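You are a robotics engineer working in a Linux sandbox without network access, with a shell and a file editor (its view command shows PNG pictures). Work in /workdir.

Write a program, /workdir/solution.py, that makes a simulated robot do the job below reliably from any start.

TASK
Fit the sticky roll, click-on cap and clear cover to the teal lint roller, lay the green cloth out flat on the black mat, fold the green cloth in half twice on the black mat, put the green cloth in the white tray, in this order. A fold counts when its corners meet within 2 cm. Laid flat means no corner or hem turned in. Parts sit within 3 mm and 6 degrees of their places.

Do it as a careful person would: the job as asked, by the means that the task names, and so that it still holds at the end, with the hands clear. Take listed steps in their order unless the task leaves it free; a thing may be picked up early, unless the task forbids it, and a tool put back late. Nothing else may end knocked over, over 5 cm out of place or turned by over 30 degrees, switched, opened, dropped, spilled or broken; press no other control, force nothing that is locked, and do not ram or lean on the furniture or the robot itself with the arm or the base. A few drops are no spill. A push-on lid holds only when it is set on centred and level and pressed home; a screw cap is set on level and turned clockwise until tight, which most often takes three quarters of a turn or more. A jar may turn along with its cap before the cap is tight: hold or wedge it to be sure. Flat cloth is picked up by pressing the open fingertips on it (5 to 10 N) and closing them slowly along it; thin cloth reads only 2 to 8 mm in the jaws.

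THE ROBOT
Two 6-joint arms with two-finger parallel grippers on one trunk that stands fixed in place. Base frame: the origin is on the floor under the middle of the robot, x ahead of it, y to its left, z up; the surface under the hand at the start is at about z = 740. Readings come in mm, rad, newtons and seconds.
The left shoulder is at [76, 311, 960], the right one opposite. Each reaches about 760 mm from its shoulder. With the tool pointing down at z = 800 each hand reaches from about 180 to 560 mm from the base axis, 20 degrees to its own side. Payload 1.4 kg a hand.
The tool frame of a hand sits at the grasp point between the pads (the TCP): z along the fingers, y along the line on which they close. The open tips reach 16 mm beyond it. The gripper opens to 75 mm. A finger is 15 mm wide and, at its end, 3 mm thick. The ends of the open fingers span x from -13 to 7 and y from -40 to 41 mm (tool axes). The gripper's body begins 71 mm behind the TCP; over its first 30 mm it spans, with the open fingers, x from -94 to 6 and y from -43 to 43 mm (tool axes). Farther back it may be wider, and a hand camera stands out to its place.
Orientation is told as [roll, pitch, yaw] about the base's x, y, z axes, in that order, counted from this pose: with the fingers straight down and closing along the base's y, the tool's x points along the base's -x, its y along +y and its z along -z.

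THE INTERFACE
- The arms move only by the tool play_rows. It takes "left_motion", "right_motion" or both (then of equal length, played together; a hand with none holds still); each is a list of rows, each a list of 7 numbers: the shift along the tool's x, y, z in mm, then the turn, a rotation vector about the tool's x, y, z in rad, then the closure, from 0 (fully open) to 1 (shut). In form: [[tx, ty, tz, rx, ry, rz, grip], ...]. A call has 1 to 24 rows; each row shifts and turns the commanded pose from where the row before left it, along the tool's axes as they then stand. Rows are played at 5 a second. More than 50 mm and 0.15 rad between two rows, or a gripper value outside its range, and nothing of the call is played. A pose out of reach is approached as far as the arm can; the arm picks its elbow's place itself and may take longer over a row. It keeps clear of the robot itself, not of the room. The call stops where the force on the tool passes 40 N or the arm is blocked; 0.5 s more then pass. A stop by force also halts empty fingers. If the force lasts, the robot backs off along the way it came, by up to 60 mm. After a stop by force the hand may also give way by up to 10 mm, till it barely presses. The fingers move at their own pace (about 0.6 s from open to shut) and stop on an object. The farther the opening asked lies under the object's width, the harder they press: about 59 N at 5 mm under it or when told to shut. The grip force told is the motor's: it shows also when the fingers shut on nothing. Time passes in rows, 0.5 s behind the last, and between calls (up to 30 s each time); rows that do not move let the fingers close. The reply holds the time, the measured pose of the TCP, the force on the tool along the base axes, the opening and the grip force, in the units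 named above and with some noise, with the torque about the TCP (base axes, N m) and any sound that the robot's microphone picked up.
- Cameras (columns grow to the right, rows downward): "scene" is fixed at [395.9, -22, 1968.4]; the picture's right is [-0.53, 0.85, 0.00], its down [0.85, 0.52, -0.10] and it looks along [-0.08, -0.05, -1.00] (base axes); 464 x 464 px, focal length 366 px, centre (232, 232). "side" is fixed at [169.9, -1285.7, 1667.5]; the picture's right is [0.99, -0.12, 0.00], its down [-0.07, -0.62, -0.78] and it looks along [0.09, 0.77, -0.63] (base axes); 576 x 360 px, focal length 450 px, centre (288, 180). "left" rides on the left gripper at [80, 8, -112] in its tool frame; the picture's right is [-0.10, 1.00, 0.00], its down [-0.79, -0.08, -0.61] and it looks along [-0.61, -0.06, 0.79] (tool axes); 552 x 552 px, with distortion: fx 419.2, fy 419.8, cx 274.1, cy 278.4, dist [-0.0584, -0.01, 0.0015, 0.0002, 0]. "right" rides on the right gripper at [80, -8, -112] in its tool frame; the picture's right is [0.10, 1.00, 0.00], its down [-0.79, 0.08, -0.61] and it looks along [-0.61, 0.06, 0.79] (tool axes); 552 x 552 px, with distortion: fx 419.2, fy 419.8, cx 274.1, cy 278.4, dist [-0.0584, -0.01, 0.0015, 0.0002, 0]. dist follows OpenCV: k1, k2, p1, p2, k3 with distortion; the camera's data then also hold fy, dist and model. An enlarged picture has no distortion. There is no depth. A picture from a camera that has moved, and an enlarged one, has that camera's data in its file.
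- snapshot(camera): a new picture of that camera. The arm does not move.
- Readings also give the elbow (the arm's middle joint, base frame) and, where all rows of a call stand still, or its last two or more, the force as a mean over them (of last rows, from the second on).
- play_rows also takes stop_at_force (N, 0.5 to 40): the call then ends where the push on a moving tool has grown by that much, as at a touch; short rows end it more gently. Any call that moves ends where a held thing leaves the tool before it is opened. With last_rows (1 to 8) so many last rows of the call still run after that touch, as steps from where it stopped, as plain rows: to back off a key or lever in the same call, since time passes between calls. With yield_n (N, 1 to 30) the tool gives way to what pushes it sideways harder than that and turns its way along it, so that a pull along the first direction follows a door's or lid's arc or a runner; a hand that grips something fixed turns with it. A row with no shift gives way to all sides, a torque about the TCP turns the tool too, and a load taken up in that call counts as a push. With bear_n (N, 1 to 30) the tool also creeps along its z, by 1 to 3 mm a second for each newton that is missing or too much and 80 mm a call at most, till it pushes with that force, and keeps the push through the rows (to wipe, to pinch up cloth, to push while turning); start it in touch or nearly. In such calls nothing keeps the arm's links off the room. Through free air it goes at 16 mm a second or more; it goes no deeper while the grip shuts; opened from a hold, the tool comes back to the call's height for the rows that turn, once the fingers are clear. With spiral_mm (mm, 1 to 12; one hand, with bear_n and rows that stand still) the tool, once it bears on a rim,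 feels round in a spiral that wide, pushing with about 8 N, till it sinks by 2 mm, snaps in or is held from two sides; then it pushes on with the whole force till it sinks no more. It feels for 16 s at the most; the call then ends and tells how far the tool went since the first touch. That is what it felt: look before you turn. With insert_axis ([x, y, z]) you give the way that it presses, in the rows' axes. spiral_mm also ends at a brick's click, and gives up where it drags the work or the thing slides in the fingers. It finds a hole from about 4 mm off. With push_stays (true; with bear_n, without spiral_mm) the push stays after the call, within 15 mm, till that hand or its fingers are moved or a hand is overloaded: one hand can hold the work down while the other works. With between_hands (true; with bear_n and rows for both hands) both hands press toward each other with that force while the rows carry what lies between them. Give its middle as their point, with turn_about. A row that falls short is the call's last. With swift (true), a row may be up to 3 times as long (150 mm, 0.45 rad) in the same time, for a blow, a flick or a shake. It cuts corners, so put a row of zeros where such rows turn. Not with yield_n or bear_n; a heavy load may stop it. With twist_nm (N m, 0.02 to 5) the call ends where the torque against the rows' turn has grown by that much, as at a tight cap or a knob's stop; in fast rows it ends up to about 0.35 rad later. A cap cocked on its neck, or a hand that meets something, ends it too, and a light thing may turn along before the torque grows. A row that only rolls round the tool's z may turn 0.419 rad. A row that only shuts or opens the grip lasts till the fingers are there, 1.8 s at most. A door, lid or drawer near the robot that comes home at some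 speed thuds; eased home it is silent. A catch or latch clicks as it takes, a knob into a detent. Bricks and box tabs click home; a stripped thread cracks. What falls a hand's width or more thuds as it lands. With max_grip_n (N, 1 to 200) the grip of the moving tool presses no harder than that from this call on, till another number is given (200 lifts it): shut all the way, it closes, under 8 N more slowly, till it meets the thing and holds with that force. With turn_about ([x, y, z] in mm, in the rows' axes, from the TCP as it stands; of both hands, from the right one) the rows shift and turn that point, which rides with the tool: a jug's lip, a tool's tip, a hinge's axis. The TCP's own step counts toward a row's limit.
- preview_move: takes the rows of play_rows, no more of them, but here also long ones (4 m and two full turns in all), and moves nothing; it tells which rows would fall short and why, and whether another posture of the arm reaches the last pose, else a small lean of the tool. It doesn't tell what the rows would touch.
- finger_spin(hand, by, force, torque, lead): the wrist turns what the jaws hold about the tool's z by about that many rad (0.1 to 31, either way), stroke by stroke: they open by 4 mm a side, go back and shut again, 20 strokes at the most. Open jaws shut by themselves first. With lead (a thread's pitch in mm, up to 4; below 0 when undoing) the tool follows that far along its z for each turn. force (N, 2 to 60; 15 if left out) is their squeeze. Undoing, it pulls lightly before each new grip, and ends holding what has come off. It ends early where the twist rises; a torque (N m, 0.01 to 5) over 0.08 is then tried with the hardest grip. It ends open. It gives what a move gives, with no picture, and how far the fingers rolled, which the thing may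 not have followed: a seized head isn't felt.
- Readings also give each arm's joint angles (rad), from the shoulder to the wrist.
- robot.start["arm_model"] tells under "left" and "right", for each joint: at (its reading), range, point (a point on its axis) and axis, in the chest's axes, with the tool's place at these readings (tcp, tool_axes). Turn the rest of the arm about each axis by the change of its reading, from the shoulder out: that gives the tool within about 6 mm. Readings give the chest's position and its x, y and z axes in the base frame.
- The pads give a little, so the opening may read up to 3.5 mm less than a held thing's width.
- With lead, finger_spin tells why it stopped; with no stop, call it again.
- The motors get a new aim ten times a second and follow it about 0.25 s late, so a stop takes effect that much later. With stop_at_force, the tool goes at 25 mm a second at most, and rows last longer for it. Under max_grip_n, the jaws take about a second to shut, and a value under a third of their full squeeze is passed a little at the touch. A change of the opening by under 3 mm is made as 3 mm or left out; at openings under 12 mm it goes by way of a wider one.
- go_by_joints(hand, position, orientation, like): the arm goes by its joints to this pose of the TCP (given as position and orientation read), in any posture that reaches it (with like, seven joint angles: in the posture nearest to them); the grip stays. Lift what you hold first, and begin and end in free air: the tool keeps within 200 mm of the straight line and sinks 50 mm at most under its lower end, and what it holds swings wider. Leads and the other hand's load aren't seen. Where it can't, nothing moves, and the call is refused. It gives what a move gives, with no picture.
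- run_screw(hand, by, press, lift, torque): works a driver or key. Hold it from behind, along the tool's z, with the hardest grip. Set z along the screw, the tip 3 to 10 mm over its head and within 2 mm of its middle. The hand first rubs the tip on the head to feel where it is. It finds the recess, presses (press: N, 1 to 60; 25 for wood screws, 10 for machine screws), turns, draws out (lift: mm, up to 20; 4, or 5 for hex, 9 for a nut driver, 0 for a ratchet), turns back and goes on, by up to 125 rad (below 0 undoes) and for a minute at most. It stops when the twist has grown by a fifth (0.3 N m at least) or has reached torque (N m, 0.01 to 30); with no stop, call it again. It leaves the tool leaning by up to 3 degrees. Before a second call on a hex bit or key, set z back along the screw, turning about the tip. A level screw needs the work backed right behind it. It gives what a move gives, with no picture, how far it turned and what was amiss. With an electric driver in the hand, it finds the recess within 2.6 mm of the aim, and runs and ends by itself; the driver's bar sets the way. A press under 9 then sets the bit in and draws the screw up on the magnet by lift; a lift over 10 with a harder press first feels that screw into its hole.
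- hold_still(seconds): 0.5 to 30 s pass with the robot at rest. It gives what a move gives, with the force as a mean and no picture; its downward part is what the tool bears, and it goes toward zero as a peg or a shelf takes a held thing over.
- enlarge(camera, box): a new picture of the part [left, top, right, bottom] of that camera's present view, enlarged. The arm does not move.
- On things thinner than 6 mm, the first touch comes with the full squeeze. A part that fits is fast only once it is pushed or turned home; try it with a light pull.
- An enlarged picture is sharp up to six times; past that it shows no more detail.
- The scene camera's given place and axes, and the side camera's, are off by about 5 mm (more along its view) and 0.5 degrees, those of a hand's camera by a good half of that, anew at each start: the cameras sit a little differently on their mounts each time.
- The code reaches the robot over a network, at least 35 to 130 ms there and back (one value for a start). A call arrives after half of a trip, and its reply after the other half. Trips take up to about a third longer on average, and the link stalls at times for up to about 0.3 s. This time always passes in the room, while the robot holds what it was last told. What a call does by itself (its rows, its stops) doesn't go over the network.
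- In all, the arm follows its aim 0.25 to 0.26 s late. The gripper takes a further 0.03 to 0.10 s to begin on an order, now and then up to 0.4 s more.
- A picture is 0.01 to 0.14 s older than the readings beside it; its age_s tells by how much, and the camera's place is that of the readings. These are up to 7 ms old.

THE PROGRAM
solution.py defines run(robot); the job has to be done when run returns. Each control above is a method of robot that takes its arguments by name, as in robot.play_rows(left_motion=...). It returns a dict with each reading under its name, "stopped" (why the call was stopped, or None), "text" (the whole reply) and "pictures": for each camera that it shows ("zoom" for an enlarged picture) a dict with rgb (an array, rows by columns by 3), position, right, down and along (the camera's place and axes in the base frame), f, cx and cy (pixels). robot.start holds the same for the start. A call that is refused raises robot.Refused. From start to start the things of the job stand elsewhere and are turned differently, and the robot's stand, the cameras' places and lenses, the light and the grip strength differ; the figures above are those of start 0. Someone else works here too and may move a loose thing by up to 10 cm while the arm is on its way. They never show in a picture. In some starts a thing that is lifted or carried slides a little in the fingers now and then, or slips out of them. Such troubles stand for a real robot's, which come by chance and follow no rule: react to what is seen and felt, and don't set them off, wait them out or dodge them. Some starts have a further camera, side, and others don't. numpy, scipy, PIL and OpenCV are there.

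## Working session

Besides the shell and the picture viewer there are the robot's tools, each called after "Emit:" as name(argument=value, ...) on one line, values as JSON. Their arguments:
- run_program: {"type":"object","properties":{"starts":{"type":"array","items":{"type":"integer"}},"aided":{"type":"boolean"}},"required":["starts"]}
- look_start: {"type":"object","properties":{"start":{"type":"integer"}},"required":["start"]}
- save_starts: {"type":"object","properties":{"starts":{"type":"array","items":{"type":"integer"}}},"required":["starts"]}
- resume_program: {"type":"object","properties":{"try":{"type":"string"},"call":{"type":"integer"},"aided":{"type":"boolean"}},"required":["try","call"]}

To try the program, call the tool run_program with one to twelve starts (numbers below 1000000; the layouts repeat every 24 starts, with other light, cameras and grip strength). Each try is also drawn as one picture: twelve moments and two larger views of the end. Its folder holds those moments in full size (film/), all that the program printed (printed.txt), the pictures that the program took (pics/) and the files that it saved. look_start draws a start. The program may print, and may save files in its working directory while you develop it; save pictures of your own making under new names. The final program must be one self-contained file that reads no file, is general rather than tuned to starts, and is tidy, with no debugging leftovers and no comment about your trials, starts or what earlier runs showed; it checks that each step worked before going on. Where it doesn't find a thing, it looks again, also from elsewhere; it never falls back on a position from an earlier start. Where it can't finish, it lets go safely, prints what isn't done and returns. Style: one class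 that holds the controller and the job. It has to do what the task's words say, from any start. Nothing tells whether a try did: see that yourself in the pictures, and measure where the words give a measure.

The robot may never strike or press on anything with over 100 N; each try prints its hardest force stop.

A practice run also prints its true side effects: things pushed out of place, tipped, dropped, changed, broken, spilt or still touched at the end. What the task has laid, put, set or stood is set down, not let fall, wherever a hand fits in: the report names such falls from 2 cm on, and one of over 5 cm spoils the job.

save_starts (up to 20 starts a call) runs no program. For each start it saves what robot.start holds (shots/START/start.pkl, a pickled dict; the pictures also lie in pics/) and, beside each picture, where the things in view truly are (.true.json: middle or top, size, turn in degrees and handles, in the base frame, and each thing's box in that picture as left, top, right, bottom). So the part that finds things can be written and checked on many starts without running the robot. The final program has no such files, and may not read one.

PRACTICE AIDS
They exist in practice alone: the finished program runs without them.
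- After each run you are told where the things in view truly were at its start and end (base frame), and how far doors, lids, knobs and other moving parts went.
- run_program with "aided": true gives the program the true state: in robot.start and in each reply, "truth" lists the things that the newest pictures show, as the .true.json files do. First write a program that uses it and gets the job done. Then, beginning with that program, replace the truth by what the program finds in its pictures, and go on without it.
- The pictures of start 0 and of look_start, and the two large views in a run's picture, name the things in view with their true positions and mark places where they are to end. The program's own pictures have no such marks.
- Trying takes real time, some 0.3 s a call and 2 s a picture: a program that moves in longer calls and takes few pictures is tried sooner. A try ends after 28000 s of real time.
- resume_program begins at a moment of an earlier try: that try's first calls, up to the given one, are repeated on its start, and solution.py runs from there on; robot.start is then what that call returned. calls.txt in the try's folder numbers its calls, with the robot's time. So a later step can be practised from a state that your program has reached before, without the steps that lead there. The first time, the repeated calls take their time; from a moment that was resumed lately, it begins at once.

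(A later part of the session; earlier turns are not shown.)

```bash
cd /workdir && cat src/c_ctrl.py
```

```text
class Job:
    """Drives the two arms, and does the job with them."""

    def __init__(self, robot):
        self.robot = robot
        self.reading = robot.start
        self.random = np.random.default_rng(0)
        self.lens = robot.start["pictures"]
        self.given_mount = {hand: np.linalg.inv(self.read_pose(hand)) @ camera_pose(self.lens[hand])
                            for hand in HANDS}
        self.joint_error = {hand: np.zeros(6) for hand in HANDS}
        self.base = {hand: np.eye(4) for hand in HANDS}
        self.camera_error = {camera: np.zeros(6) for camera in HANDS + ("scene",)}
        self.aim = {hand: self.read_joints(hand) for hand in HANDS}
        self.goal = dict(self.aim)
        self.heading = {hand: np.zeros(6) for hand in HANDS}
        self.grip = {hand: 0.0 for hand in HANDS}
        self.load = {hand: NO_LOAD for hand in HANDS}
        self.cast = {camera: np.median(chroma(lens["rgb"]), axis=(0, 1)) for camera, lens in self.lens.items()}
        self.mat = None
        self.obstacles = {}
        self.poses = {}
        self.fitted = []
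        self.held, self.hold = None, None
        self.tray = None
        self.view = None  # the last picture of the cloth
        self.tried = []  # where it was last held

    # ------------------------------------------------------------ readings

    def read_pose(self, hand):
        rotation = Rotation.from_euler("xyz", self.reading[hand + "_orientation"]).as_matrix()
        return make_pose(self.reading[hand + "_position"], rotation @ TOOL_DOWN)

    def read_joints(self, hand):
        return inverse(hand, self.read_pose(hand))

    def link_joints(self, hand, read):
        """Joint angles behind the gears, which sag and trail the motors' last movement."""
        return read + sag(hand, read) - MOTOR_PLAY * np.tanh((self.aim[hand] - read) / deg(0.1))

    def true_joints(self, hand):
        return self.link_joints(hand, self.read_joints(hand)) + self.joint_error[hand]

    def pose_at(self, hand, joints):
        return self.base[hand] @ forward(hand, joints)

    def joints_for(self, hand, poses):
        return inverse(hand, np.linalg.inv(self.base[hand]) @ poses)

    def pose(self, hand):
        return self.pose_at(hand, self.true_joints(hand))

    def goal_pose(self, hand):
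        return self.pose_at(hand, self.goal[hand])

    def width(self, hand):
        return self.reading[hand + "_gripper_width"]

    def force(self, hand):
        return np.array(self.reading.get(hand + "_mean force", self.reading[hand + "_force"]))

    # ------------------------------------------------------------ motion

    def play(self, aims, grips=None, **options):
        """Send the motors through the given joint aims. Returns why the robot stopped, or None."""
        paths = {hand: np.vstack([self.aim[hand], path]) for hand, path in aims.items()}
        sizes = [self.row_sizes(hand, path, 47.0, 0.14) for hand, path in paths.items()]
        cuts = np.ceil(np.max(sizes, axis=0) + 1e-6).astype(int)
        times = np.concatenate([[0.0]] + [i + np.arange(1, n + 1) / n for i, n in enumerate(cuts)])
        rows = {}
        for hand, path in paths.items():
            closure = np.append(self.grip[hand], np.broadcast_to((grips or {}).get(hand, self.grip[hand]), len(cuts)))
            paths[hand] = np.column_stack([np.interp(times, np.arange(len(path)), column)
                                           for column in np.column_stack([path, closure]).T])
            poses = forward(hand, paths[hand][:, :6])
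            steps = np.linalg.inv(poses[:-1]) @ poses[1:]
            rows[hand] = np.column_stack([steps[:, :3, 3], Rotation.from_matrix(steps[:, :3, :3]).as_rotvec(),
                                          paths[hand][1:, 6]])
        for chunk in np.array_split(np.arange(len(times) - 1), (len(times) + 22) // 24):
            motions = {hand + "_motion": rows[hand][chunk].tolist() for hand in rows}
            try:
                self.reading = self.robot.play_rows(**motions, **options)
            except self.robot.Refused as refusal:
                raise Trouble("a move was refused: %s" % refusal) from refusal
            for hand, path in paths.items():
                self.aim[hand], self.grip[hand] = path[chunk[-1] + 1, :6], float(path[chunk[-1] + 1, 6])
            stopped = self.reading["stopped"] or ("out of reach" in self.reading["text"] and "out of reach")
            if stopped:
                for hand in paths:
                    self.take_up(hand)
                return stopped
        return None

    @staticmethod
    def row_sizes(hand, path, shift, rotation):
        """The size of each step of a joint path, in units of the given shift or rotation."""
        poses = forward(hand, path)
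        steps = np.linalg.inv(poses[:-1]) @ poses[1:]
        return np.maximum(np.linalg.norm(steps[:, :3, 3], axis=1) / shift,
                          Rotation.from_matrix(steps[:, :3, :3]).magnitude() / rotation)

    def take_up(self, hand):
        """Aim the motors where the arm stands, so that the aim is known again."""
        aim = self.read_joints(hand)
        try:
            self.reading = self.robot.go_by_joints(hand=hand, position=list(self.reading[hand + "_position"]),
                                                   orientation=list(self.reading[hand + "_orientation"]))
        except self.robot.Refused:
            pass
        self.aim[hand], self.heading[hand] = aim, np.zeros(6)
        self.goal[hand] = self.true_joints(hand)

    def motor_aims(self, hand, path, push=None):
        """Aims that take the soft joints through true angles, pushing with a force at the TCP."""
        aims = path - self.joint_error[hand] - sag(hand, path)
        for aim, step in zip(aims, np.diff(np.vstack([self.goal[hand], path]), axis=0)):
            self.heading[hand] = np.clip(self.heading[hand] + step / deg(0.15), -1, 1)
            aim += (FRICTION_LAG + MOTOR_PLAY) * self.heading[hand]
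        self.goal[hand] = path[-1]
        if push is not None:
            aims += np.sum(jacobian(hand, path) * np.asarray(push)[..., None, :], axis=-1) / STIFFNESS
        return aims

    def follow(self, paths, speed=220.0, ease=2, grips=None, **options):
        """Move along joint paths with equally many points, easing in and out over some rows."""
        paths = {hand: np.vstack([self.goal[hand], path]) for hand, path in paths.items()}
        sizes = [self.row_sizes(hand, path, 0.2 * speed, min(0.13, speed / 900)) for hand, path in paths.items()]
        way = np.append(0.0, np.cumsum(np.max(sizes, axis=0) + 1e-6))
        count = int(np.ceil(way[-1])) + ease
        pace = np.minimum(np.minimum(np.arange(1, count + 1) / ease, np.arange(count, 0, -1) / (ease + 1)), 1.0)
        stations = np.cumsum(pace) / pace.sum() * way[-1]
        aims = {}
        for hand, path in paths.items():
            aims[hand] = self.motor_aims(hand, np.column_stack([np.interp(stations, way, c) for c in path.T]))
        return self.play(aims, grips, **options)

    def line_path(self, hand, poses, start=None, count=12):
        """Joint angles along straight lines through the given poses."""
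        corners = [self.goal_pose(hand) if start is None else start] + list(poses)
        fractions = np.linspace(0, 1, count + 1)[1:]
        return self.joints_for(hand, np.concatenate([blend(a, b, fractions) for a, b in zip(corners, corners[1:])]))

    def glide(self, hand, *poses, speed=120.0, **options):
        """Move one hand along straight lines."""
        path = self.line_path(hand, poses)
        if self.joint_room(path).min() < -0.06:
            raise Trouble("a place is out of reach")
        return self.follow({hand: path}, speed, **options)

    def step(self, hand, pose):
        """Move one hand a short way, in a single row."""
        return self.play({hand: self.motor_aims(hand, self.joints_for(hand, pose[None]))})

    def push_down(self, hand, forces):
        """Push down where the hand stands, with one force after the other."""
        path = np.tile(self.goal[hand], (len(forces), 1))
        return self.play({hand: self.motor_aims(hand, path, -np.outer(forces, UP))})

    def settle(self, hand, pose, tolerance):
        """Make up for what friction leaves the hand short of a pose."""
        for _ in range(3):
            miss = pose[:3, 3] - self.pose(hand)[:3, 3]
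            if not tolerance < np.linalg.norm(miss) < 8.0:
                return
            self.step(hand, shifted(self.goal_pose(hand), 0.8 * miss))

    def set_grip(self, hand, width, rows=3, **options):
        closures = np.linspace(self.grip[hand], 1.0 - width / OPENING, rows + 1)[1:]
        return self.play({hand: [self.aim[hand]] * rows}, {hand: closures}, **options)

    # ------------------------------------------------------------ planning

    @staticmethod
    def joint_room(joints):
        return np.minimum(joints - JOINT_LOW, JOINT_HIGH - joints).min(axis=-1)

    def spheres(self, hand, joints, width=None, load=None):
        width = self.width(hand) if width is None else width
        load = self.load[hand] if load is None else load
        centres, radii = arm_spheres(hand, joints, np.vstack([hand_spheres(width), load]))
        return transform(self.base[hand], centres), radii

    def clearance(self, hand, joints, ignore=(), width=None, load=None):
        """The least distance of arm, gripper and load from the room, for each set of joint angles."""
        centres, radii = self.spheres(hand, joints, width, load)
        x, y, z = np.moveaxis(centres, -1, 0)
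        gaps = [np.maximum(np.maximum(x - 165.0, z - 895.0), np.abs(y) - 440.0), np.hypot(x + 90.0, y) - 70.0]
        gaps.append(z - TABLE + 30.0 * (radii < 10.0) * ("table" in ignore))
        if self.mat is not None:
            beyond_mat = self.mat[0] + MAT_SIZE[0] / 2 + 25.0 + 0.6 * (z - TABLE) - x
            gaps.append(np.maximum(0.85 * beyond_mat, np.abs(y - self.mat[1]) - MAT_SIZE[1] / 2 + 20.0))
            gaps += [self.mat[0] + TABLE_HIGH[0] + 40.0 - x, self.mat[1] + TABLE_HIGH[1] + 40.0 - y]
        for name, columns in self.obstacles.items():
            for column_x, column_y, radius, top in () if name in ignore else columns:
                aside, above = np.hypot(x - column_x, y - column_y) - radius, z - top
                gaps.append(np.where((aside > 0) & (above > 0), np.hypot(aside, above), np.maximum(aside, above)))
        least = (np.min(gaps, axis=0) - radii).min(axis=-1)
        if "arm" in ignore:
            return least
        return np.minimum(least, self.arms_apart(hand, joints, self.goal[OTHER[hand]], width, load))

    def arms_apart(self, hand, joints, other_joints, width=None, load=None):
        centres, radii = self.spheres(hand, joints, width, load)
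        others, other_radii = self.spheres(OTHER[hand], other_joints, width)
        squares = (np.sum(centres ** 2, axis=-1)[..., None] + np.sum(others ** 2, axis=-1)[..., None, :]
                   - 2 * centres @ np.swapaxes(others, -1, -2))
        return np.min(np.sqrt(np.maximum(squares, 0)) - radii[:, None] - other_radii, axis=(-1, -2))

    def route(self, hand, goal, margin, ignore):
        """A short joint path to the goal that keeps clear of everything."""
        def between(a, b):
            return np.linspace(a, b, int(np.abs((b - a) * [6, 6, 5, 3, 2, 2]).max() * 6) + 3)

        start = self.goal[hand]
        ends = self.clearance(hand, np.array([start, goal]), ignore)

        def clear(a, b):
            path = between(a, b)
            near = [gap - 3.0 + 60.0 * np.abs(path - end).max(axis=1) for gap, end in zip(ends, (start, goal))]
            return np.all(self.clearance(hand, path, ignore) >= np.minimum(margin, np.min(near, axis=0)))

        def length(corners):
            return np.linalg.norm(np.diff(corners, axis=0) * [3, 3, 2, 1, 1, 0.7], axis=1).sum()

        def lifted(joints):
            pose = forward(hand, joints)
            rises = inverse(hand, shifted(pose, np.outer([0, 50, 110, 180], UP)))
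            drawn = joints + np.outer([0.2, 0.4, 0.6], [0, -1, 0, 0.4, 0, 0])
            jogs = joints + self.random.normal(size=(25, 6)) * [0.25, 0.35, 0.3, 0.4, 0.3, 0.5]
            stops = np.vstack([rises, drawn, jogs])
            return [joints] + [stop for stop in stops[1:] if self.joint_room(stop) > 0 and clear(joints, stop)]

        if clear(start, goal):
            return between(start, goal)
        for _ in range(4):
            ways = sorted(([start, a, b, goal] for b in lifted(goal) for a in lifted(start)[:12]), key=length)
            for corners in ways[:150]:
                if clear(corners[1], corners[2]):
                    return np.vstack([between(a, b) for a, b in zip(corners, corners[1:])])
        raise Trouble("no clear way for the %s arm" % hand)

    def travel(self, hand, pose, margin=25.0, ignore=(), speed=220.0):
        """Take a hand to a pose through free air."""
        stopped = self.follow({hand: self.route(hand, self.joints_for(hand, pose), margin, ignore)}, speed)
        if stopped:
            raise Trouble("the %s arm was stopped on its way: %s" % (hand, stopped))

    def travel_together(self, poses, margin=25.0):
        """Take the hands to their poses: both at once where they stay apart, else one after the other."""
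        if len(poses) == 2:
            paths = {hand: resampled(self.route(hand, self.joints_for(hand, pose), margin, ("arm",)), 50)
                     for hand, pose in poses.items()}
            apart = self.arms_apart("left", paths["left"], paths["right"])
            if apart.min() > min(margin + 15.0, apart[0] - 2.0, apart[-1] - 2.0):
                if self.follow(paths):
                    raise Trouble("the arms were stopped on their way")
                return
        for hand, pose in poses.items():
            self.travel(hand, pose, margin)

    @staticmethod
    def park_pose(hand):
        yaw = SIDE[hand] * deg(80)
        return tool_pose(arm_base(hand) + turn(2, yaw) @ [270.0, 0.0, 75.0], yaw, deg(25))

    def park(self, *hands):
        """Take the arms out of the scene camera's view of the table."""
        self.travel_together({hand: self.park_pose(hand) for hand in hands or HANDS
                              if np.abs(self.goal[hand] - self.joints_for(hand, self.park_pose(hand))).max() > 0.1})

    # ------------------------------------------------------------ cameras

    def placed(self, view):
        """The view with its camera's true pose, as far as the errors of arm and mount are known."""
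        camera = view["camera"]
        correction = small_pose(self.camera_error[camera])
        if camera == "scene":
            return dict(view, pose=view["given"] @ correction)
        tool = self.pose_at(camera, view["joints"] + self.joint_error[camera])
        mount = self.given_mount[camera] @ correction
        return dict(view, tool=tool, mount=mount, pose=tool @ mount)

    def plain_view(self, camera):
        """The geometry of a camera's whole picture, without taking one."""
        lens = self.lens[camera]
        view = dict(camera=camera, rgb=lens["rgb"], f=lens["f"], centre=np.array([lens["cx"], lens["cy"]]),
                    given=camera_pose(lens), cast=self.cast[camera])
        if camera in HANDS:
            view["joints"] = self.link_joints(camera, self.read_joints(camera))
        return self.placed(view)

    def look(self, camera, points=None):
        """A new picture without distortion, enlarged to the given points if there are any."""
        view = self.plain_view(camera)
        size = view["rgb"].shape[0]
        corner, side = np.zeros(2), size
        if points is not None:
            pixels = np.clip(project(view, points), 0, size)
            side = np.clip(np.ptp(pixels, axis=0).max(), size / 6, size)
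            corner = np.clip((pixels.min(axis=0) + pixels.max(axis=0) - side) / 2, 0, size - side)
        box = [int(value) for value in np.append(corner, corner + side)]
        picture = self.robot.enlarge(camera=camera, box=box)["pictures"]["zoom"]
        view.update(rgb=picture["rgb"], f=picture["f"], centre=np.array([picture["cx"], picture["cy"]]))
        if camera in HANDS:
            read = inverse(camera, camera_pose(picture) @ np.linalg.inv(self.given_mount[camera]))
            view["joints"] = self.link_joints(camera, read)
        view = self.placed(view)
        view["mask"] = self.covered(view)
        return view

    def covered(self, view):
        """The pixels in which the robot may hide the table."""
        mask = np.zeros(view["rgb"].shape[:2], np.uint8)
        for hand in HANDS:
            if hand == view["camera"]:
                mask |= gripper_mask(view, self.width(hand))
                continue
            centres, radii = self.spheres(hand, self.true_joints(hand), load=NO_LOAD)
            depths = (centres - view["pose"][:3, 3]) @ view["pose"][:3, 2]
            for pixel, radius, depth in zip(project(view, centres), radii, depths):
                if depth > 60.0:
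                    cv2.circle(mask, tuple(pixel.astype(int).tolist()), int(view["f"] * (radius + 8) / depth), 1, -1)
        return mask

    # ------------------------------------------------------------ calibration

    def find_mat(self, view):
        """Place and turn (x, y, yaw) of the large dark rectangle on the table, or None."""
        low, step = np.array([150.0, -750.0]), 3.0
        grey = cv2.GaussianBlur(plan_image(view, low, (950, 750), TABLE, step).max(axis=2), (5, 5), 0)
        best = None
        for level in np.percentile(grey[grey > 0], np.arange(10, 55, 5)):
            dark = cv2.morphologyEx(((grey > 0) & (grey < level)).astype(np.uint8), cv2.MORPH_OPEN, np.ones((9, 9)))
            for patch in blobs(dark, 0.6 * MAT_SIZE.prod() / step ** 2):
                corners = cv2.boxPoints(cv2.minAreaRect(np.argwhere(patch).astype(np.float32))) * step + low
                sides = sorted(np.diff(corners[:3], axis=0), key=np.linalg.norm)
                misfit = np.abs(np.linalg.norm(sides, axis=1) - MAT_SIZE).sum()
                if misfit < 60.0 and (best is None or misfit < best[0]):
                    best = misfit, np.append(corners.mean(axis=0), np.arctan(sides[0][1] / (sides[0][0] + 1e-9)))
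        return None if best is None else best[1]

    def calibration_poses(self, hand, count):
        """Widely differing postures in which the hand's camera sees a corner of the mat."""
        view = self.plain_view(hand)
        mask, outline = gripper_mask(view, OPENING), mat_outline(self.mat)[0]
        tries = 2500
        targets = outline[40 * self.random.integers(4, size=tries)] + self.random.normal(size=(tries, 3)) * [50, 50, 0]
        turned = tool_pose(np.zeros(3), *deg(self.random.uniform([-110, -25, -22], [110, 45, 22], (tries, 3))).T)
        cameras = turned @ view["mount"]
        sight = unit(cameras[:, :3, 2] - 0.2 * cameras[:, :3, 1])
        poses = shifted(turned, targets - sight * self.random.uniform(200, 480, (tries, 1)) - cameras[:, :3, 3])
        joints = inverse(hand, poses)
        outside = np.linalg.norm(poses[:, :2, 3] - arm_base(hand)[:2], axis=1) > 170.0
        joints = joints[(self.joint_room(joints) > 0.12) & (sight[:, 2] < -0.45) & outside]
        joints = joints[self.clearance(hand, joints) > 55.0]
        seen = [in_sight(mask, project(view, outline, pose @ view["mount"]), 30).reshape(4, -1).sum(axis=1)
                for pose in forward(hand, joints)]
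        joints = joints[np.sort(seen, axis=1)[:, -2] >= 7]
        chosen, scale = [joints[0]], [1.5, 1.5, 1.5, 1.0, 1.5, 0.6]
        while len(chosen) < count:
            apart = np.linalg.norm((joints[:, None] - np.array(chosen)) * scale, axis=-1).min(axis=1)
            chosen.append(joints[apart.argmax()])
        tour = [self.goal[hand]]
        while chosen:
            tour.append(chosen.pop(int(np.linalg.norm(np.array(chosen) - tour[-1], axis=1).argmin())))
        return forward(hand, np.array(tour[1:]))

    def fit_calibration(self, views):
        """Fit the errors of arms and cameras, and the mat's place, to the edges of mat and fingers.

        Returns for each view the share of its edge points that fit.
        """
        arm_spread = np.concatenate([deg([0.8, 0.4, 0.4, 3, 3, 4]), [8, 3, 3], deg([0.3, 0.4, 0.01]),
                                     [2.5, 2.5, 2.5], deg([0.3, 0.3, 0.3])])
        arm_usual = np.zeros(18)
        arm_usual[[8, 10]] = -2.5, deg(-0.9)
        spread = np.concatenate([arm_spread, arm_spread, [4, 4, 8], deg([0.4, 0.4, 0.4]), [30, 30, 0.05]])
        usual = np.concatenate([arm_usual, arm_usual, np.zeros(6), self.mat])
        own = [[i for i, view in enumerate(views) if view["camera"] == hand] for hand in HANDS]
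        greys = [brightness(view) for view in views]
        finger_greys = [np.mean([greys[i] for i in indices], axis=0) for indices in own]
        greys = [np.where(view["mask"] > 0, np.nan, grey) for view, grey in zip(views, greys)]
        fingers = finger_outline(OPENING)

        def adopt(scaled):
            values = usual + scaled * spread
            for hand, errors in zip(HANDS, values[:36].reshape(2, 3, 6)):
                self.joint_error[hand], self.camera_error[hand] = errors[0], errors[2]
                self.base[hand] = base_error(hand, errors[1])
            self.camera_error["scene"], self.mat = values[36:42], values[42:]
            placed, outline = [self.placed(view) for view in views], mat_outline(self.mat)
            mounted = [dict(placed[indices[0]], pose=placed[indices[0]]["mount"]) for indices in own]
            return [(view, outline) for view in placed] + [(view, fingers) for view in mounted]

        def misfits(scaled):
            return [np.sum((project(view, outline[0][found]) - places[found]) * normals[found], axis=1)
                    for (view, outline), (places, normals, found) in zip(adopt(scaled), edges)]

        scaled = np.zeros(len(spread))
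        for reach, noise in ((70, 12.0), (30, 5.0), (12, 2.0), (6, 1.5)):
            edges = []
            for index, ((view, outline), grey) in enumerate(zip(adopt(scaled), greys + finger_greys)):
                pixels, normals = outward_normals(view, *outline)
                limits = (reach, 0.25) if index < len(views) else (min(reach, 14), 0.15, 0.8)
                places, found = rising_edges(grey, pixels, normals, *limits)
                edges.append((places, normals, found))
            scaled = robust_fit(lambda x: np.concatenate(misfits(x)) / noise, scaled)
        shares = [np.mean(np.abs(misfit) < 2.5) if len(misfit) > 8 else 0.0 for misfit in misfits(scaled)]
        self.goal = {hand: self.true_joints(hand) for hand in HANDS}
        return shares

    def calibrate(self):
        """Learn where hands and cameras truly are, from pictures of the mat's edges."""
        views = [self.look("scene", mat_outline(self.mat)[0] * [1.05, 1.05, 1])]
        for _ in range(3):
            for hand in HANDS:
                for pose in self.calibration_poses(hand, 12):
                    self.travel(hand, pose, margin=45.0)
                    views.append(self.look(hand))
                self.park(hand)
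            if np.median(self.fit_calibration(views)) > 0.75:
                return views
        raise Trouble("the cameras could not be calibrated")
```

```bash
cd /workdir && cat src/d_roller.py
```

```text
    # ------------------------------------------------------------ finding the parts

    def group(self, name):
        """A part with whatever is fitted to it, as [(name, height)]."""
        return [(name, 0.0)] + [(part, SEATS[part]) for part in self.fitted if name == "roller"]

    def note(self, name, pose):
        """Remember how a part rests, and keep clear of it."""
        self.poses[name] = pose
        if upright(pose):
            self.obstacles[name] = [(*pose[:2, 3], radius, TABLE + foot + top) for part, foot in self.group(name)
                                    for (radius, top, _), above in zip(PROFILES[part], PROFILES[part][1:])
                                    if above[0] < radius]
        else:
            axis = transform(pose, np.outer(np.linspace(0.1, 0.9, 7), part_height(name) * UP))
            self.obstacles[name] = [(x, y, part_radius(name), z + part_radius(name)) for x, y, z in axis]

    def forget(self, name):
        self.poses.pop(name, None)
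        self.obstacles.pop(name, None)

    def measure(self, view, name, pose, reach, bare=False):
        """The pose of a resting part near a given one, and the share of its outline that is seen there.

        Of a `bare` roller only its own edges count, as the parts on it have some play.
        """
        group, pose = self.group(name)[:1 if bare else None], settled(name, pose)
        blockers = [(part, lifted(rest, height)) for other, rest in dict(self.poses, **{name: pose}).items()
                    for part, height in self.group(other) if (part, height) not in group]
        if self.held:
            blockers.append((self.held, self.held_pose()))
        steps, give = np.arange(-reach, reach + 1.0, 1.5), 0.7 if view["camera"] == "scene" else 2.5
        if not on_end(pose):
            search = [(1, steps), (2, steps), (3, deg(np.arange(-6, 7, 2)))]
            return fit_body(view, group, pose, np.array([give, 5, 5, 0.08, 0.004, 0, 0]), search, part_height(name) / 2, blockers)
        top, spread = 0.9 * part_height(name), np.array([5, 5, give, 0.004, 0.004, 0, 0])
        leaning, share = fit_body(view, group, pose, spread, [(0, steps), (1, steps)], top, blockers)
        return shifted(pose, (lifted(leaning, top) - lifted(pose, top))[:3, 3]), share

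    def on_open_table(self, point):
        """Whether a point is on the table at the left arm's side, and not where the leaflet stands."""
        ahead, leftward = point[:2] - self.mat[:2]
        return ahead > -235.0 and leftward > -240.0 and (ahead < 250.0 or leftward > 240.0)

    def find(self, view, name, low, high):
        """Look for a part where it was, then in a region of the table; note it if it is there."""
        def guesses():
            yield [colour_match(view, self.group(name), [self.poses[name]], 6.0)] if name in self.poses else []
            yield spot(view, self.group(name), low, high)

        for likely in guesses():
            measured = [(merit, *self.measure(view, name, pose, 6.0)) for merit, pose in likely
                        if merit > 0.25 and self.on_open_table(midpoint(name, pose))]
            merits = [merit + share + 0.12 * on_end(pose) for merit, pose, share in measured]
            if max(merits, default=0.0) > 1.0:
                pose = measured[np.argmax(merits)][1]
                self.note(name, settled(name, turned_over(name, pose) if wrong_way_round(view, name, pose) else pose))
                return True
        return False

    def watch(self, hand, target):
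        """Take a hand to where its camera sees a point from above; returns whether there is such a place."""
        mount = self.given_mount[hand]
        yaws, tilts, distances = np.meshgrid(deg(np.arange(-40, 41, 20)), deg([-15, 0, 15, 30]), [330, 400, 470])
        turned = tool_pose(np.zeros(3), bearing(hand, target) + yaws.ravel(), tilts.ravel())
        cameras = turned @ mount
        sight = unit(cameras[:, :3, 2] - 0.3 * cameras[:, :3, 1])
        poses = shifted(turned, target - sight * distances.reshape(-1, 1) - cameras[:, :3, 3])
        joints = self.joints_for(hand, poses)
        usable = (self.joint_room(joints) > 0.08) & (self.clearance(hand, joints) > 30.0) & (poses[:, 2, 3] > TABLE + 215)
        if usable.any():
            self.travel(hand, poses[np.where(usable, np.abs(yaws + tilts).ravel(), np.inf).argmin()])
        return usable.any()

    def survey(self):
        """Find the parts that rest on the table, and the cloth. Returns the names of missing parts."""
        self.park()
        missing = [name for name in PROFILES if name not in self.fitted and name != self.held]
        middle, low, high = self.mat[:2], self.mat[:2] + TABLE_LOW * [1, 0.4], self.mat[:2] + TABLE_HIGH
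        for index, offset in enumerate(([90, 480], [0, 0], [90, 750])):
            if missing or index == 0:
                view = self.look("scene", around(middle + offset, 310.0, 0.0, 100.0))
                if index == 0:
                    self.note_cloth(view)
                missing = [name for name in missing if not self.find(view, name, low, high)]
        guesses = [np.array(self.obstacles[name][0][:2]) for name in missing if name in self.obstacles]
        for target in guesses + [middle + offset for offset in ([150, 350], [100, 560], [-60, 700], [50, 100])]:
            if missing and self.watch("left", np.append(target, TABLE + 40.0)):
                view = self.look("left")
                missing = [name for name in missing if not self.find(view, name, target - 220.0, target + 220.0)]
        for name in missing:
            self.poses.pop(name, None)
        return missing

    # ------------------------------------------------------------ handling the parts

    def held_pose(self):
        return self.pose("left") @ np.linalg.inv(self.hold)

    @staticmethod
    def jaw_width(name):
        return min(OPENING, GRIPS[name][0] + 26.0)

    def ways(self, name, rests, holds, stages=((0.0, 0.0), (30.0, 0.0)), ignore=()):
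        """For each hold the index of the best of several resting poses of a part, and its merit; zero is no way.

        The hand takes the part through stages (height, twist), and comes to and leaves the first along its fingers.
        """
        poses = [shifted(rests @ standing(np.zeros(3), 0.0, twist), height * UP)[:, None] @ holds for height, twist in stages]
        joints = self.joints_for("left", np.array(poses + [backed(poses[0], way) for way in (30.0, 60.0, 90.0)]))
        room, slant = self.joint_room(joints).min(axis=0), np.abs(poses[0][..., 2, 1])
        usable = (room > 0.04) & (fingertips(poses[0])[..., 2] - slant * self.jaw_width(name) / 2 > TABLE)
        gap = np.zeros(room.shape)
        gap[usable] = self.clearance("left", joints[:, usable], (name, "table", "arm") + ignore,
                                     self.jaw_width(name), NO_LOAD).min(axis=0)
        merit = np.minimum(gap, 20.0) / 20.0 + np.minimum(room, 0.25) / 0.25 + 2.0 - np.abs(joints[0, ..., 5]) / 2.0 - slant
        merit *= gap > 6.0
        return merit.argmax(axis=0), merit.max(axis=0)

    def take(self, name, hold):
        """Look at a resting part from close by, and pick it up."""
        self.set_grip("left", self.jaw_width(name), rows=2, max_grip_n=200)
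        middle = midpoint(name, self.poses[name])
        self.travel("left", backed(self.poses[name] @ hold, 90.0), margin=20.0)
        view = self.look("left", np.vstack([around(middle, 60.0, 0.0, 30.0), lifted(self.poses[name], part_height(name))[:3, 3]]))
        pose, share = self.measure(view, name, self.poses[name], 12.0)
        if share < 0.4 or wrong_way_round(view, name, pose):
            self.find(self.look("left"), name, middle[:2] - 150.0, middle[:2] + 150.0)
            raise Trouble("the %s is not as it was seen" % name)
        self.grasp(name, pose, hold)
        self.forget(name)
        self.glide("left", shifted(self.goal_pose("left"), 30.0 * UP), speed=90.0)
        self.check_held()

    def grasp(self, name, pose, hold):
        """Bring the open fingers along their length to a part, and close them on it."""
        if self.glide("left", backed(pose @ hold, 45.0), pose @ hold, speed=90.0):
            raise Trouble("the hand met something on its way to the %s" % name)
        self.settle("left", pose @ hold, 1.5 if name == "cap" else 3.0)
        self.set_grip("left", 0.0, rows=1, max_grip_n=FIRM_GRIP if name == "roller" else GENTLE_GRIP)
        self.set_grip("left", 0.0, rows=2)
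        if abs(self.width("left") + 1.0 - GRIPS[name][0]) > 4.0:
            raise Trouble("the fingers missed the %s" % name)
        tool, axis = self.pose("left"), pose[:3, 2]
        ahead, away = unit(np.cross(tool[:3, 1], axis)), tool[:3, 3] - pose[:3, 3]
        self.adopt_hold(name, tool_pose([away @ ahead, 0.0, away @ axis], 0.0, np.arctan2(tool[:3, 2] @ ahead, -tool[:3, 2] @ axis)))

    def adopt_hold(self, name, hold):
        self.held, self.hold = name, hold
        spheres = part_spheres(name)
        self.load["left"] = np.column_stack([transform(np.linalg.inv(hold), spheres[:, :3]), spheres[:, 3]])

    def check_held(self):
        """Notice if the part is lost, and keep well clear of where it may have fallen."""
        if self.width("left") < 5.0:
            name, self.held, self.load["left"] = self.held, None, NO_LOAD
            self.obstacles[name] = [(*self.held_pose()[:2, 3], 110.0, TABLE + part_height(name))]
            raise Trouble("the %s slipped out of the fingers" % name)

    def carry_part(self, pose):
        """Take the held part to a pose, slowly, so that it would not topple or roll far if it fell."""
        try:
            self.travel("left", pose @ self.hold, margin=20.0, speed=110.0)
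        except Trouble:
            self.set_grip("left", 0.0, rows=10)
            self.check_held()
            raise
        self.check_held()

    def inspect_held(self, view):
        """See how the part sits in the fingers."""
        name, guess = self.held, view["tool"] @ np.linalg.inv(self.hold)
        spread = np.array([1.2, 0.5, 1.2, 0.008, 0.03 if name == "cap" else 0.012, 0.0, 0.012 * (name in ("roll", "cover"))])
        slides = [(0, np.arange(-9, 10, 1.5)), (2, np.arange(-33, 7, 1.5)), (4, deg(np.arange(-16, 17, 2)))]
        (pose, share), (slid, slid_share) = (fit_body(dict(view, mask=0 * view["mask"]), [(name, 0.0)], guess, spread, search,
                                                      self.hold[2, 3]) for search in ((), slides))
        if max(share, slid_share) > 0.35:
            self.adopt_hold(name, np.linalg.inv(slid if slid_share > share + 0.12 else pose) @ view["tool"])

    def let_go(self):
        """Open the fingers and draw them back from the part."""
        width = self.jaw_width(self.held) if self.held else OPENING
        self.set_grip("left", min(self.width("left") + 4.0, OPENING), rows=2, max_grip_n=200)
        self.set_grip("left", width, rows=2)
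        self.held, self.load["left"] = None, NO_LOAD
        path = self.line_path("left", [backed(self.goal_pose("left"), 80.0)])
        self.follow({"left": np.clip(path, JOINT_LOW, JOINT_HIGH)}, 100.0)

    @staticmethod
    def attitudes(name, place):
        """Sets of poses in which a part may be let go at a place, best first: upright, nearly so, then lying."""
        tips = np.append(deg([0, 8, 25] if name == "cap" else [0, 8]), LYING[name] - deg([0, 10]))
        return [np.concatenate([resting(name, place, side * tip, bearing("left", place) + TURNS) for side in (1, -1)])
                for tip in tips]

    def set_down(self):
        """Set the held part down at a free place: upright if the hand can do that, else lying."""
        name = self.held
        for rests in itertools.chain(*zip(*[self.attitudes(name, place) for place in self.spots(name)])):
            (index,), (merit,) = self.ways(name, rests, self.hold[None])
            if merit > 0:
                self.carry_part(shifted(rests[index], 30.0 * UP))
                self.inspect_held(self.look("left"))
                self.glide("left", *[shifted(rests[index], height * UP) @ self.hold for height in (15.0, -3.0)], speed=50.0)
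                self.check_held()
                self.note(name, settled(name, self.held_pose()))
                return self.let_go()
        raise Trouble("there is no room to set the %s down" % name)

    def spots(self, name):
        """Free places for a part, best first: well off the mat for the roller, on the mat for the others."""
        grid = np.mgrid[-180:300:20, -100:790:20].reshape(2, -1).T
        places = on_table(self.mat[:2] + grid)
        merit = self.spot_merit(name, places)
        return places[np.argsort(-merit)[:min(40, np.sum(merit > 0))]]

    def spot_merit(self, name, places):
        columns = np.array([column for other, columns in self.obstacles.items() if other != name for column in columns])
        gap = np.min(np.linalg.norm(places[:, None, :2] - columns[:, :2], axis=2) - columns[:, 2], axis=1)
        reach = np.linalg.norm((places - arm_base("left"))[:, :2], axis=1)
        off_mat = places[:, 1] - self.mat[1] - MAT_SIZE[1] / 2
        scene = self.plain_view("scene")
        seen = in_sight(np.zeros(scene["rgb"].shape[:2]), project(scene, places + 190.0 * UP))
        merit = 300.0 + np.minimum(gap, 140.0) - np.abs(reach - 435.0) + 25.0 * seen - 0.05 * np.abs(off_mat)
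        return merit * (gap > 65.0) * (np.abs(reach - 440.0) < 80.0) * (off_mat > 220.0 if name == "roller" else off_mat < 0.0)

    def hold_worth(self, name, holds):
        """For each hold how near to upright the part could be set down with it; zero if not at all."""
        reached = [self.ways(name, rests, holds)[1] for place in self.spots(name)[:1] for rests in self.attitudes(name, place)]
        return np.max([np.zeros(len(holds))] + [(merits + 3.0 * rank) * (merits > 0)
                                                for rank, merits in enumerate(reached[::-1])], axis=0)

    def move(self, name, depth=0):
        """Carry a part to a free place and stand it up there, or else first one that is in its way."""
        pose = self.poses[name]
        tilts = deg(np.arange(10, 71, 5) if upright(pose) else np.arange(-180, 180, 5))
        holds = nominal_holds(name, tilts)
        worth = 1.0 - 0.6 * np.abs(tilts - deg(30)) if upright(pose) else self.hold_worth(name, holds)
        others = [other for other in self.poses if other != name and len(self.group(other)) == 1]
        for ignore in [(), ("cloth",)] + [("cloth", other) for other in others] + [("cloth", *others)]:
            spins, merits = self.ways(name, pose @ SPINS, holds, ignore=ignore)
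            merits = (merits + worth) * (merits * worth > 0)
            if merits.max() > 0 and len(ignore) < 2:
                self.take(name, SPINS[spins[merits.argmax()]] @ holds[merits.argmax()])
                return self.set_down()
            if merits.max() > 0 and depth < 2:
                return self.move(min(ignore[1:], key=lambda other: np.linalg.norm((self.poses[other] - pose)[:2, 3])), depth + 1)
        raise Trouble("the %s is out of reach" % name)

    # ------------------------------------------------------------ the lint roller

    @staticmethod
    def descent(name):
        """Heights and twists by which a part goes on: fine steps down to its entry, then long ones."""
        heights = np.arange(206.0, max(SEATS[name], 161.0), -3.5)
        rest = heights[-1] - SEATS[name]
        heights = np.append(heights, np.linspace(heights[-1], SEATS[name] - 1.5, int(rest / 22) + 2)[1:])
        return list(zip(heights, deg(2.0) * (np.arange(len(heights)) - 8)))

    def ways_on(self, name, holds):
        """For each hold the best spin with which a part goes onto the roller, and its merit."""
        stages = self.descent(name)
        spins, merits = self.ways(name, self.poses["roller"] @ SPINS, holds, [stages[-1], stages[0]], ("roller",))
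        return SPINS[spins], merits

    def sight(self, spin):
        """Hold the part where the roller's top shows beside or under it, and measure both in one picture."""
        roller, small = self.poses["roller"], self.held == "cap"
        offsets = [[-10.0, 0.0, 235.0]] if small else [[-45.0, side, 206.0] for side in (70.0, -70.0)]
        poses = roller @ spin @ make_pose(offsets, np.eye(3))
        joints = self.joints_for("left", poses @ self.hold)
        self.carry_part(poses[np.argmax(np.minimum(self.clearance("left", joints), 30.0) / 300.0 + self.joint_room(joints))])
        view = self.look("left", np.vstack([around(roller[:3, 3], 30.0, 50.0, 190.0),
                                            around(self.held_pose()[:3, 3], 30.0, 200.0, 240.0 + part_height(self.held))]))
        self.inspect_held(view)
        roller, share = self.measure(view, "roller", roller, 12.0, bare=small)
        if share < 0.4:
            raise Trouble("the roller is no longer where it was")
        self.note("roller", roller)

    def lower_on(self, spin):
        """Twist the held part down onto the roller; returns whether it got to its seat.

        The twist keeps every joint moving one way, so that friction leaves a steady error to steer against.
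        """
        stages = [self.poses["roller"] @ spin @ standing(np.zeros(3), *stage) for stage in self.descent(self.held)]
        self.glide("left", lifted(stages[0], 6.0) @ self.hold, speed=100.0)
        bias = np.zeros(3)
        for stage in stages:
            stopped = self.step("left", shifted(stage @ self.hold, bias))
            self.check_held()
            miss = self.held_pose()[:3, 3] - stage[:3, 3]
            if stopped or miss[2] > 6.0:
                self.glide("left", stages[0] @ self.hold, speed=60.0)
                return False
            bias[:2] -= 0.6 * np.clip(miss[:2], -2.5, 2.5)
        return True

    def press_home(self):
        """Push the held part down, harder each time, and let go. Returns whether it was heard to snap."""
        self.set_grip("left", 0.0, rows=2, max_grip_n=FIRM_GRIP)
        self.goal["left"], pushing, snapped = self.true_joints("left"), 0.0, False
        for force in [9.0, 14.0, 19.0, 24.0, 30.0] if self.held == "cap" else [5.0]:
            stopped = self.push_down("left", np.linspace(pushing, force, 3)[1:])
            pushing, snapped = 0.0 if stopped else force, "heard" in self.reading["text"]
            if stopped or snapped:
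                break
        self.push_down("left", np.linspace(pushing, 0.0, 4)[1:])
        self.let_go()
        return snapped

    def put_on(self, spin):
        """Bring the held part to its seat on the roller. Returns whether it was heard to snap."""
        for _ in range(4):
            self.sight(spin)
            (spin,), (merit,) = self.ways_on(self.held, self.hold[None])
            if merit == 0:
                raise Trouble("the %s has turned too far in the fingers" % self.held)
            if self.lower_on(spin):
                return self.press_home()
        raise Trouble("the %s would not go on" % self.held)

    def height_on_roller(self, name):
        """How far above its seat the hand's camera sees a part on the roller, or None if it isn't there."""
        view = self.look("left", around(self.poses["roller"][:3, 3], 45.0, 0.0, 230.0))
        under = self.group("roller")
        self.fitted.append(name)
        roller = self.measure(view, "roller", self.poses["roller"], 6.0)[0]
        self.fitted.pop()
        pose, share = fit_body(view, [(name, 0.0)], lifted(roller, SEATS[name]), np.array([0.7, 0.7, 3, 0.01, 0.01, 0, 0]),
                               [(2, np.arange(-2.0, 112.0))], blockers=[(part, lifted(roller, height)) for part, height in under])
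        if share < 0.4 or colour_match(view, [(name, 0.0)], [pose], 3.0)[0] < 0.15:
            return None
        self.note("roller", roller)
        return pose[2, 3] - roller[2, 3] - SEATS[name]

    def fit(self, name):
        """Take a part and fit it to the roller, or first bring it to where that can be done."""
        tilts = deg(np.arange(10, 51, 5))
        holds = nominal_holds(name, tilts)
        spins, merits = self.ways_on(name, holds)
        pick_spins, pick_merits = self.ways(name, self.poses[name] @ SPINS, holds)
        total = (merits + pick_merits - 0.9 * np.abs(tilts - deg(25))) * (merits * pick_merits > 0)
        if total.max() == 0:
            return self.move(name if merits.max() > 0 else self.nearest_to_roller())
        hold, spin = holds[total.argmax()], spins[total.argmax()]
        self.take(name, SPINS[pick_spins[total.argmax()]] @ hold)
        try:
            snapped = self.put_on(spin)
        except Trouble as trouble:
            if self.held:
                raise
            print("Looking at the roller:", trouble)
            snapped = False
            self.let_go()
            self.travel("left", backed(lifted(self.poses["roller"], SEATS[name]) @ spin @ hold, 80.0), 20.0, (name,))
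        self.see_seated(name, spin @ hold, snapped)

    def see_seated(self, name, hold, snapped):
        """Make sure that a part is on its seat, and push it home if it sits higher."""
        for _ in range(3):
            rise = 0.0 if snapped and name == "cap" else self.height_on_roller(name)
            if rise is None:
                raise Trouble("the %s is not on the roller" % name)
            if rise < (1.5 if name == "cap" else 2.5):
                self.forget(name)
                self.fitted.append(name)
                return self.note("roller", self.poses["roller"])
            seat = lifted(self.poses["roller"], SEATS[name])
            self.set_grip("left", self.jaw_width(name), rows=2)
            self.grasp(name, lifted(seat, rise), hold)
            self.glide("left", shifted(self.goal_pose("left"), -rise * UP), speed=40.0)
            snapped = self.press_home()
        raise Trouble("the %s is not on its seat" % name)

    def nearest_to_roller(self):
        return min((name for name in self.poses if name != "roller"),
                   key=lambda name: np.linalg.norm((self.poses[name] - self.poses["roller"])[:2, 3]))

    def withdraw(self):
        """Draw the empty left hand back from whatever it is at."""
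        if not self.held and self.clearance("left", self.goal["left"]) < 10.0:
            self.let_go()

    def assemble(self):
        """Fit roll, cap and cover to the roller, in this order."""
        for _ in range(24):
            todo = [name for name in SEATS if name not in self.fitted]
            if not todo:
                return
            try:
                missing = self.survey()
                fallen = [name for name, pose in self.poses.items() if not upright(pose)]
                if self.held:
                    self.set_down()
                elif "roller" in missing or todo[0] in missing:
                    raise Trouble("the %s is not to be seen" % missing[0])
                elif fallen:
                    self.move(fallen[0])
                elif not self.fitted and self.spot_merit("roller", self.poses["roller"][None, :3, 3])[0] == 0:
                    self.move("roller")
                else:
                    self.fit(todo[0])
            except SETBACKS as setback:
                print("Trying again:", setback)
                self.withdraw()
        raise Trouble("the lint roller could not be put together")

    def note_cloth(self, view):
        """Keep clear of the cloth, which may be heaped up toward its middle."""
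        low, step = self.mat[:2] + TABLE_LOW, 5.0
        plan = plan_image(view, low, self.mat[:2] + TABLE_HIGH, TABLE + 10.0, step)
        patches = blobs(tinted(plan, view["cast"], "cloth"), 100)
        if patches:
            inward = step * ndimage.distance_transform_edt(np.any(patches, axis=0))[::5, ::5]
            self.obstacles["cloth"] = [(*(low + 5 * step * index), 15.0, TABLE + min(20.0 + 1.2 * inward[tuple(index)], 70.0))
                                       for index in np.argwhere(inward > 0)]

    def prepare(self):
        """Find the mat and calibrate arms and cameras."""
        self.obstacles = {"unseen": [(550.0, 0.0, 900.0, TABLE + 195.0)]}
        for hand in HANDS:
            self.take_up(hand)
        self.park()
        self.mat = self.find_mat(self.look("scene"))
        if self.mat is None:
            raise Trouble("the mat is not to be seen")
        tallest = max((part_height(name) for name in self.survey()), default=0.0)
        self.obstacles["unseen"] = [(self.mat[0] + 130.0, self.mat[1] + 480.0, 230.0, TABLE + tallest)]
        self.calibrate()
        del self.obstacles["unseen"]
```

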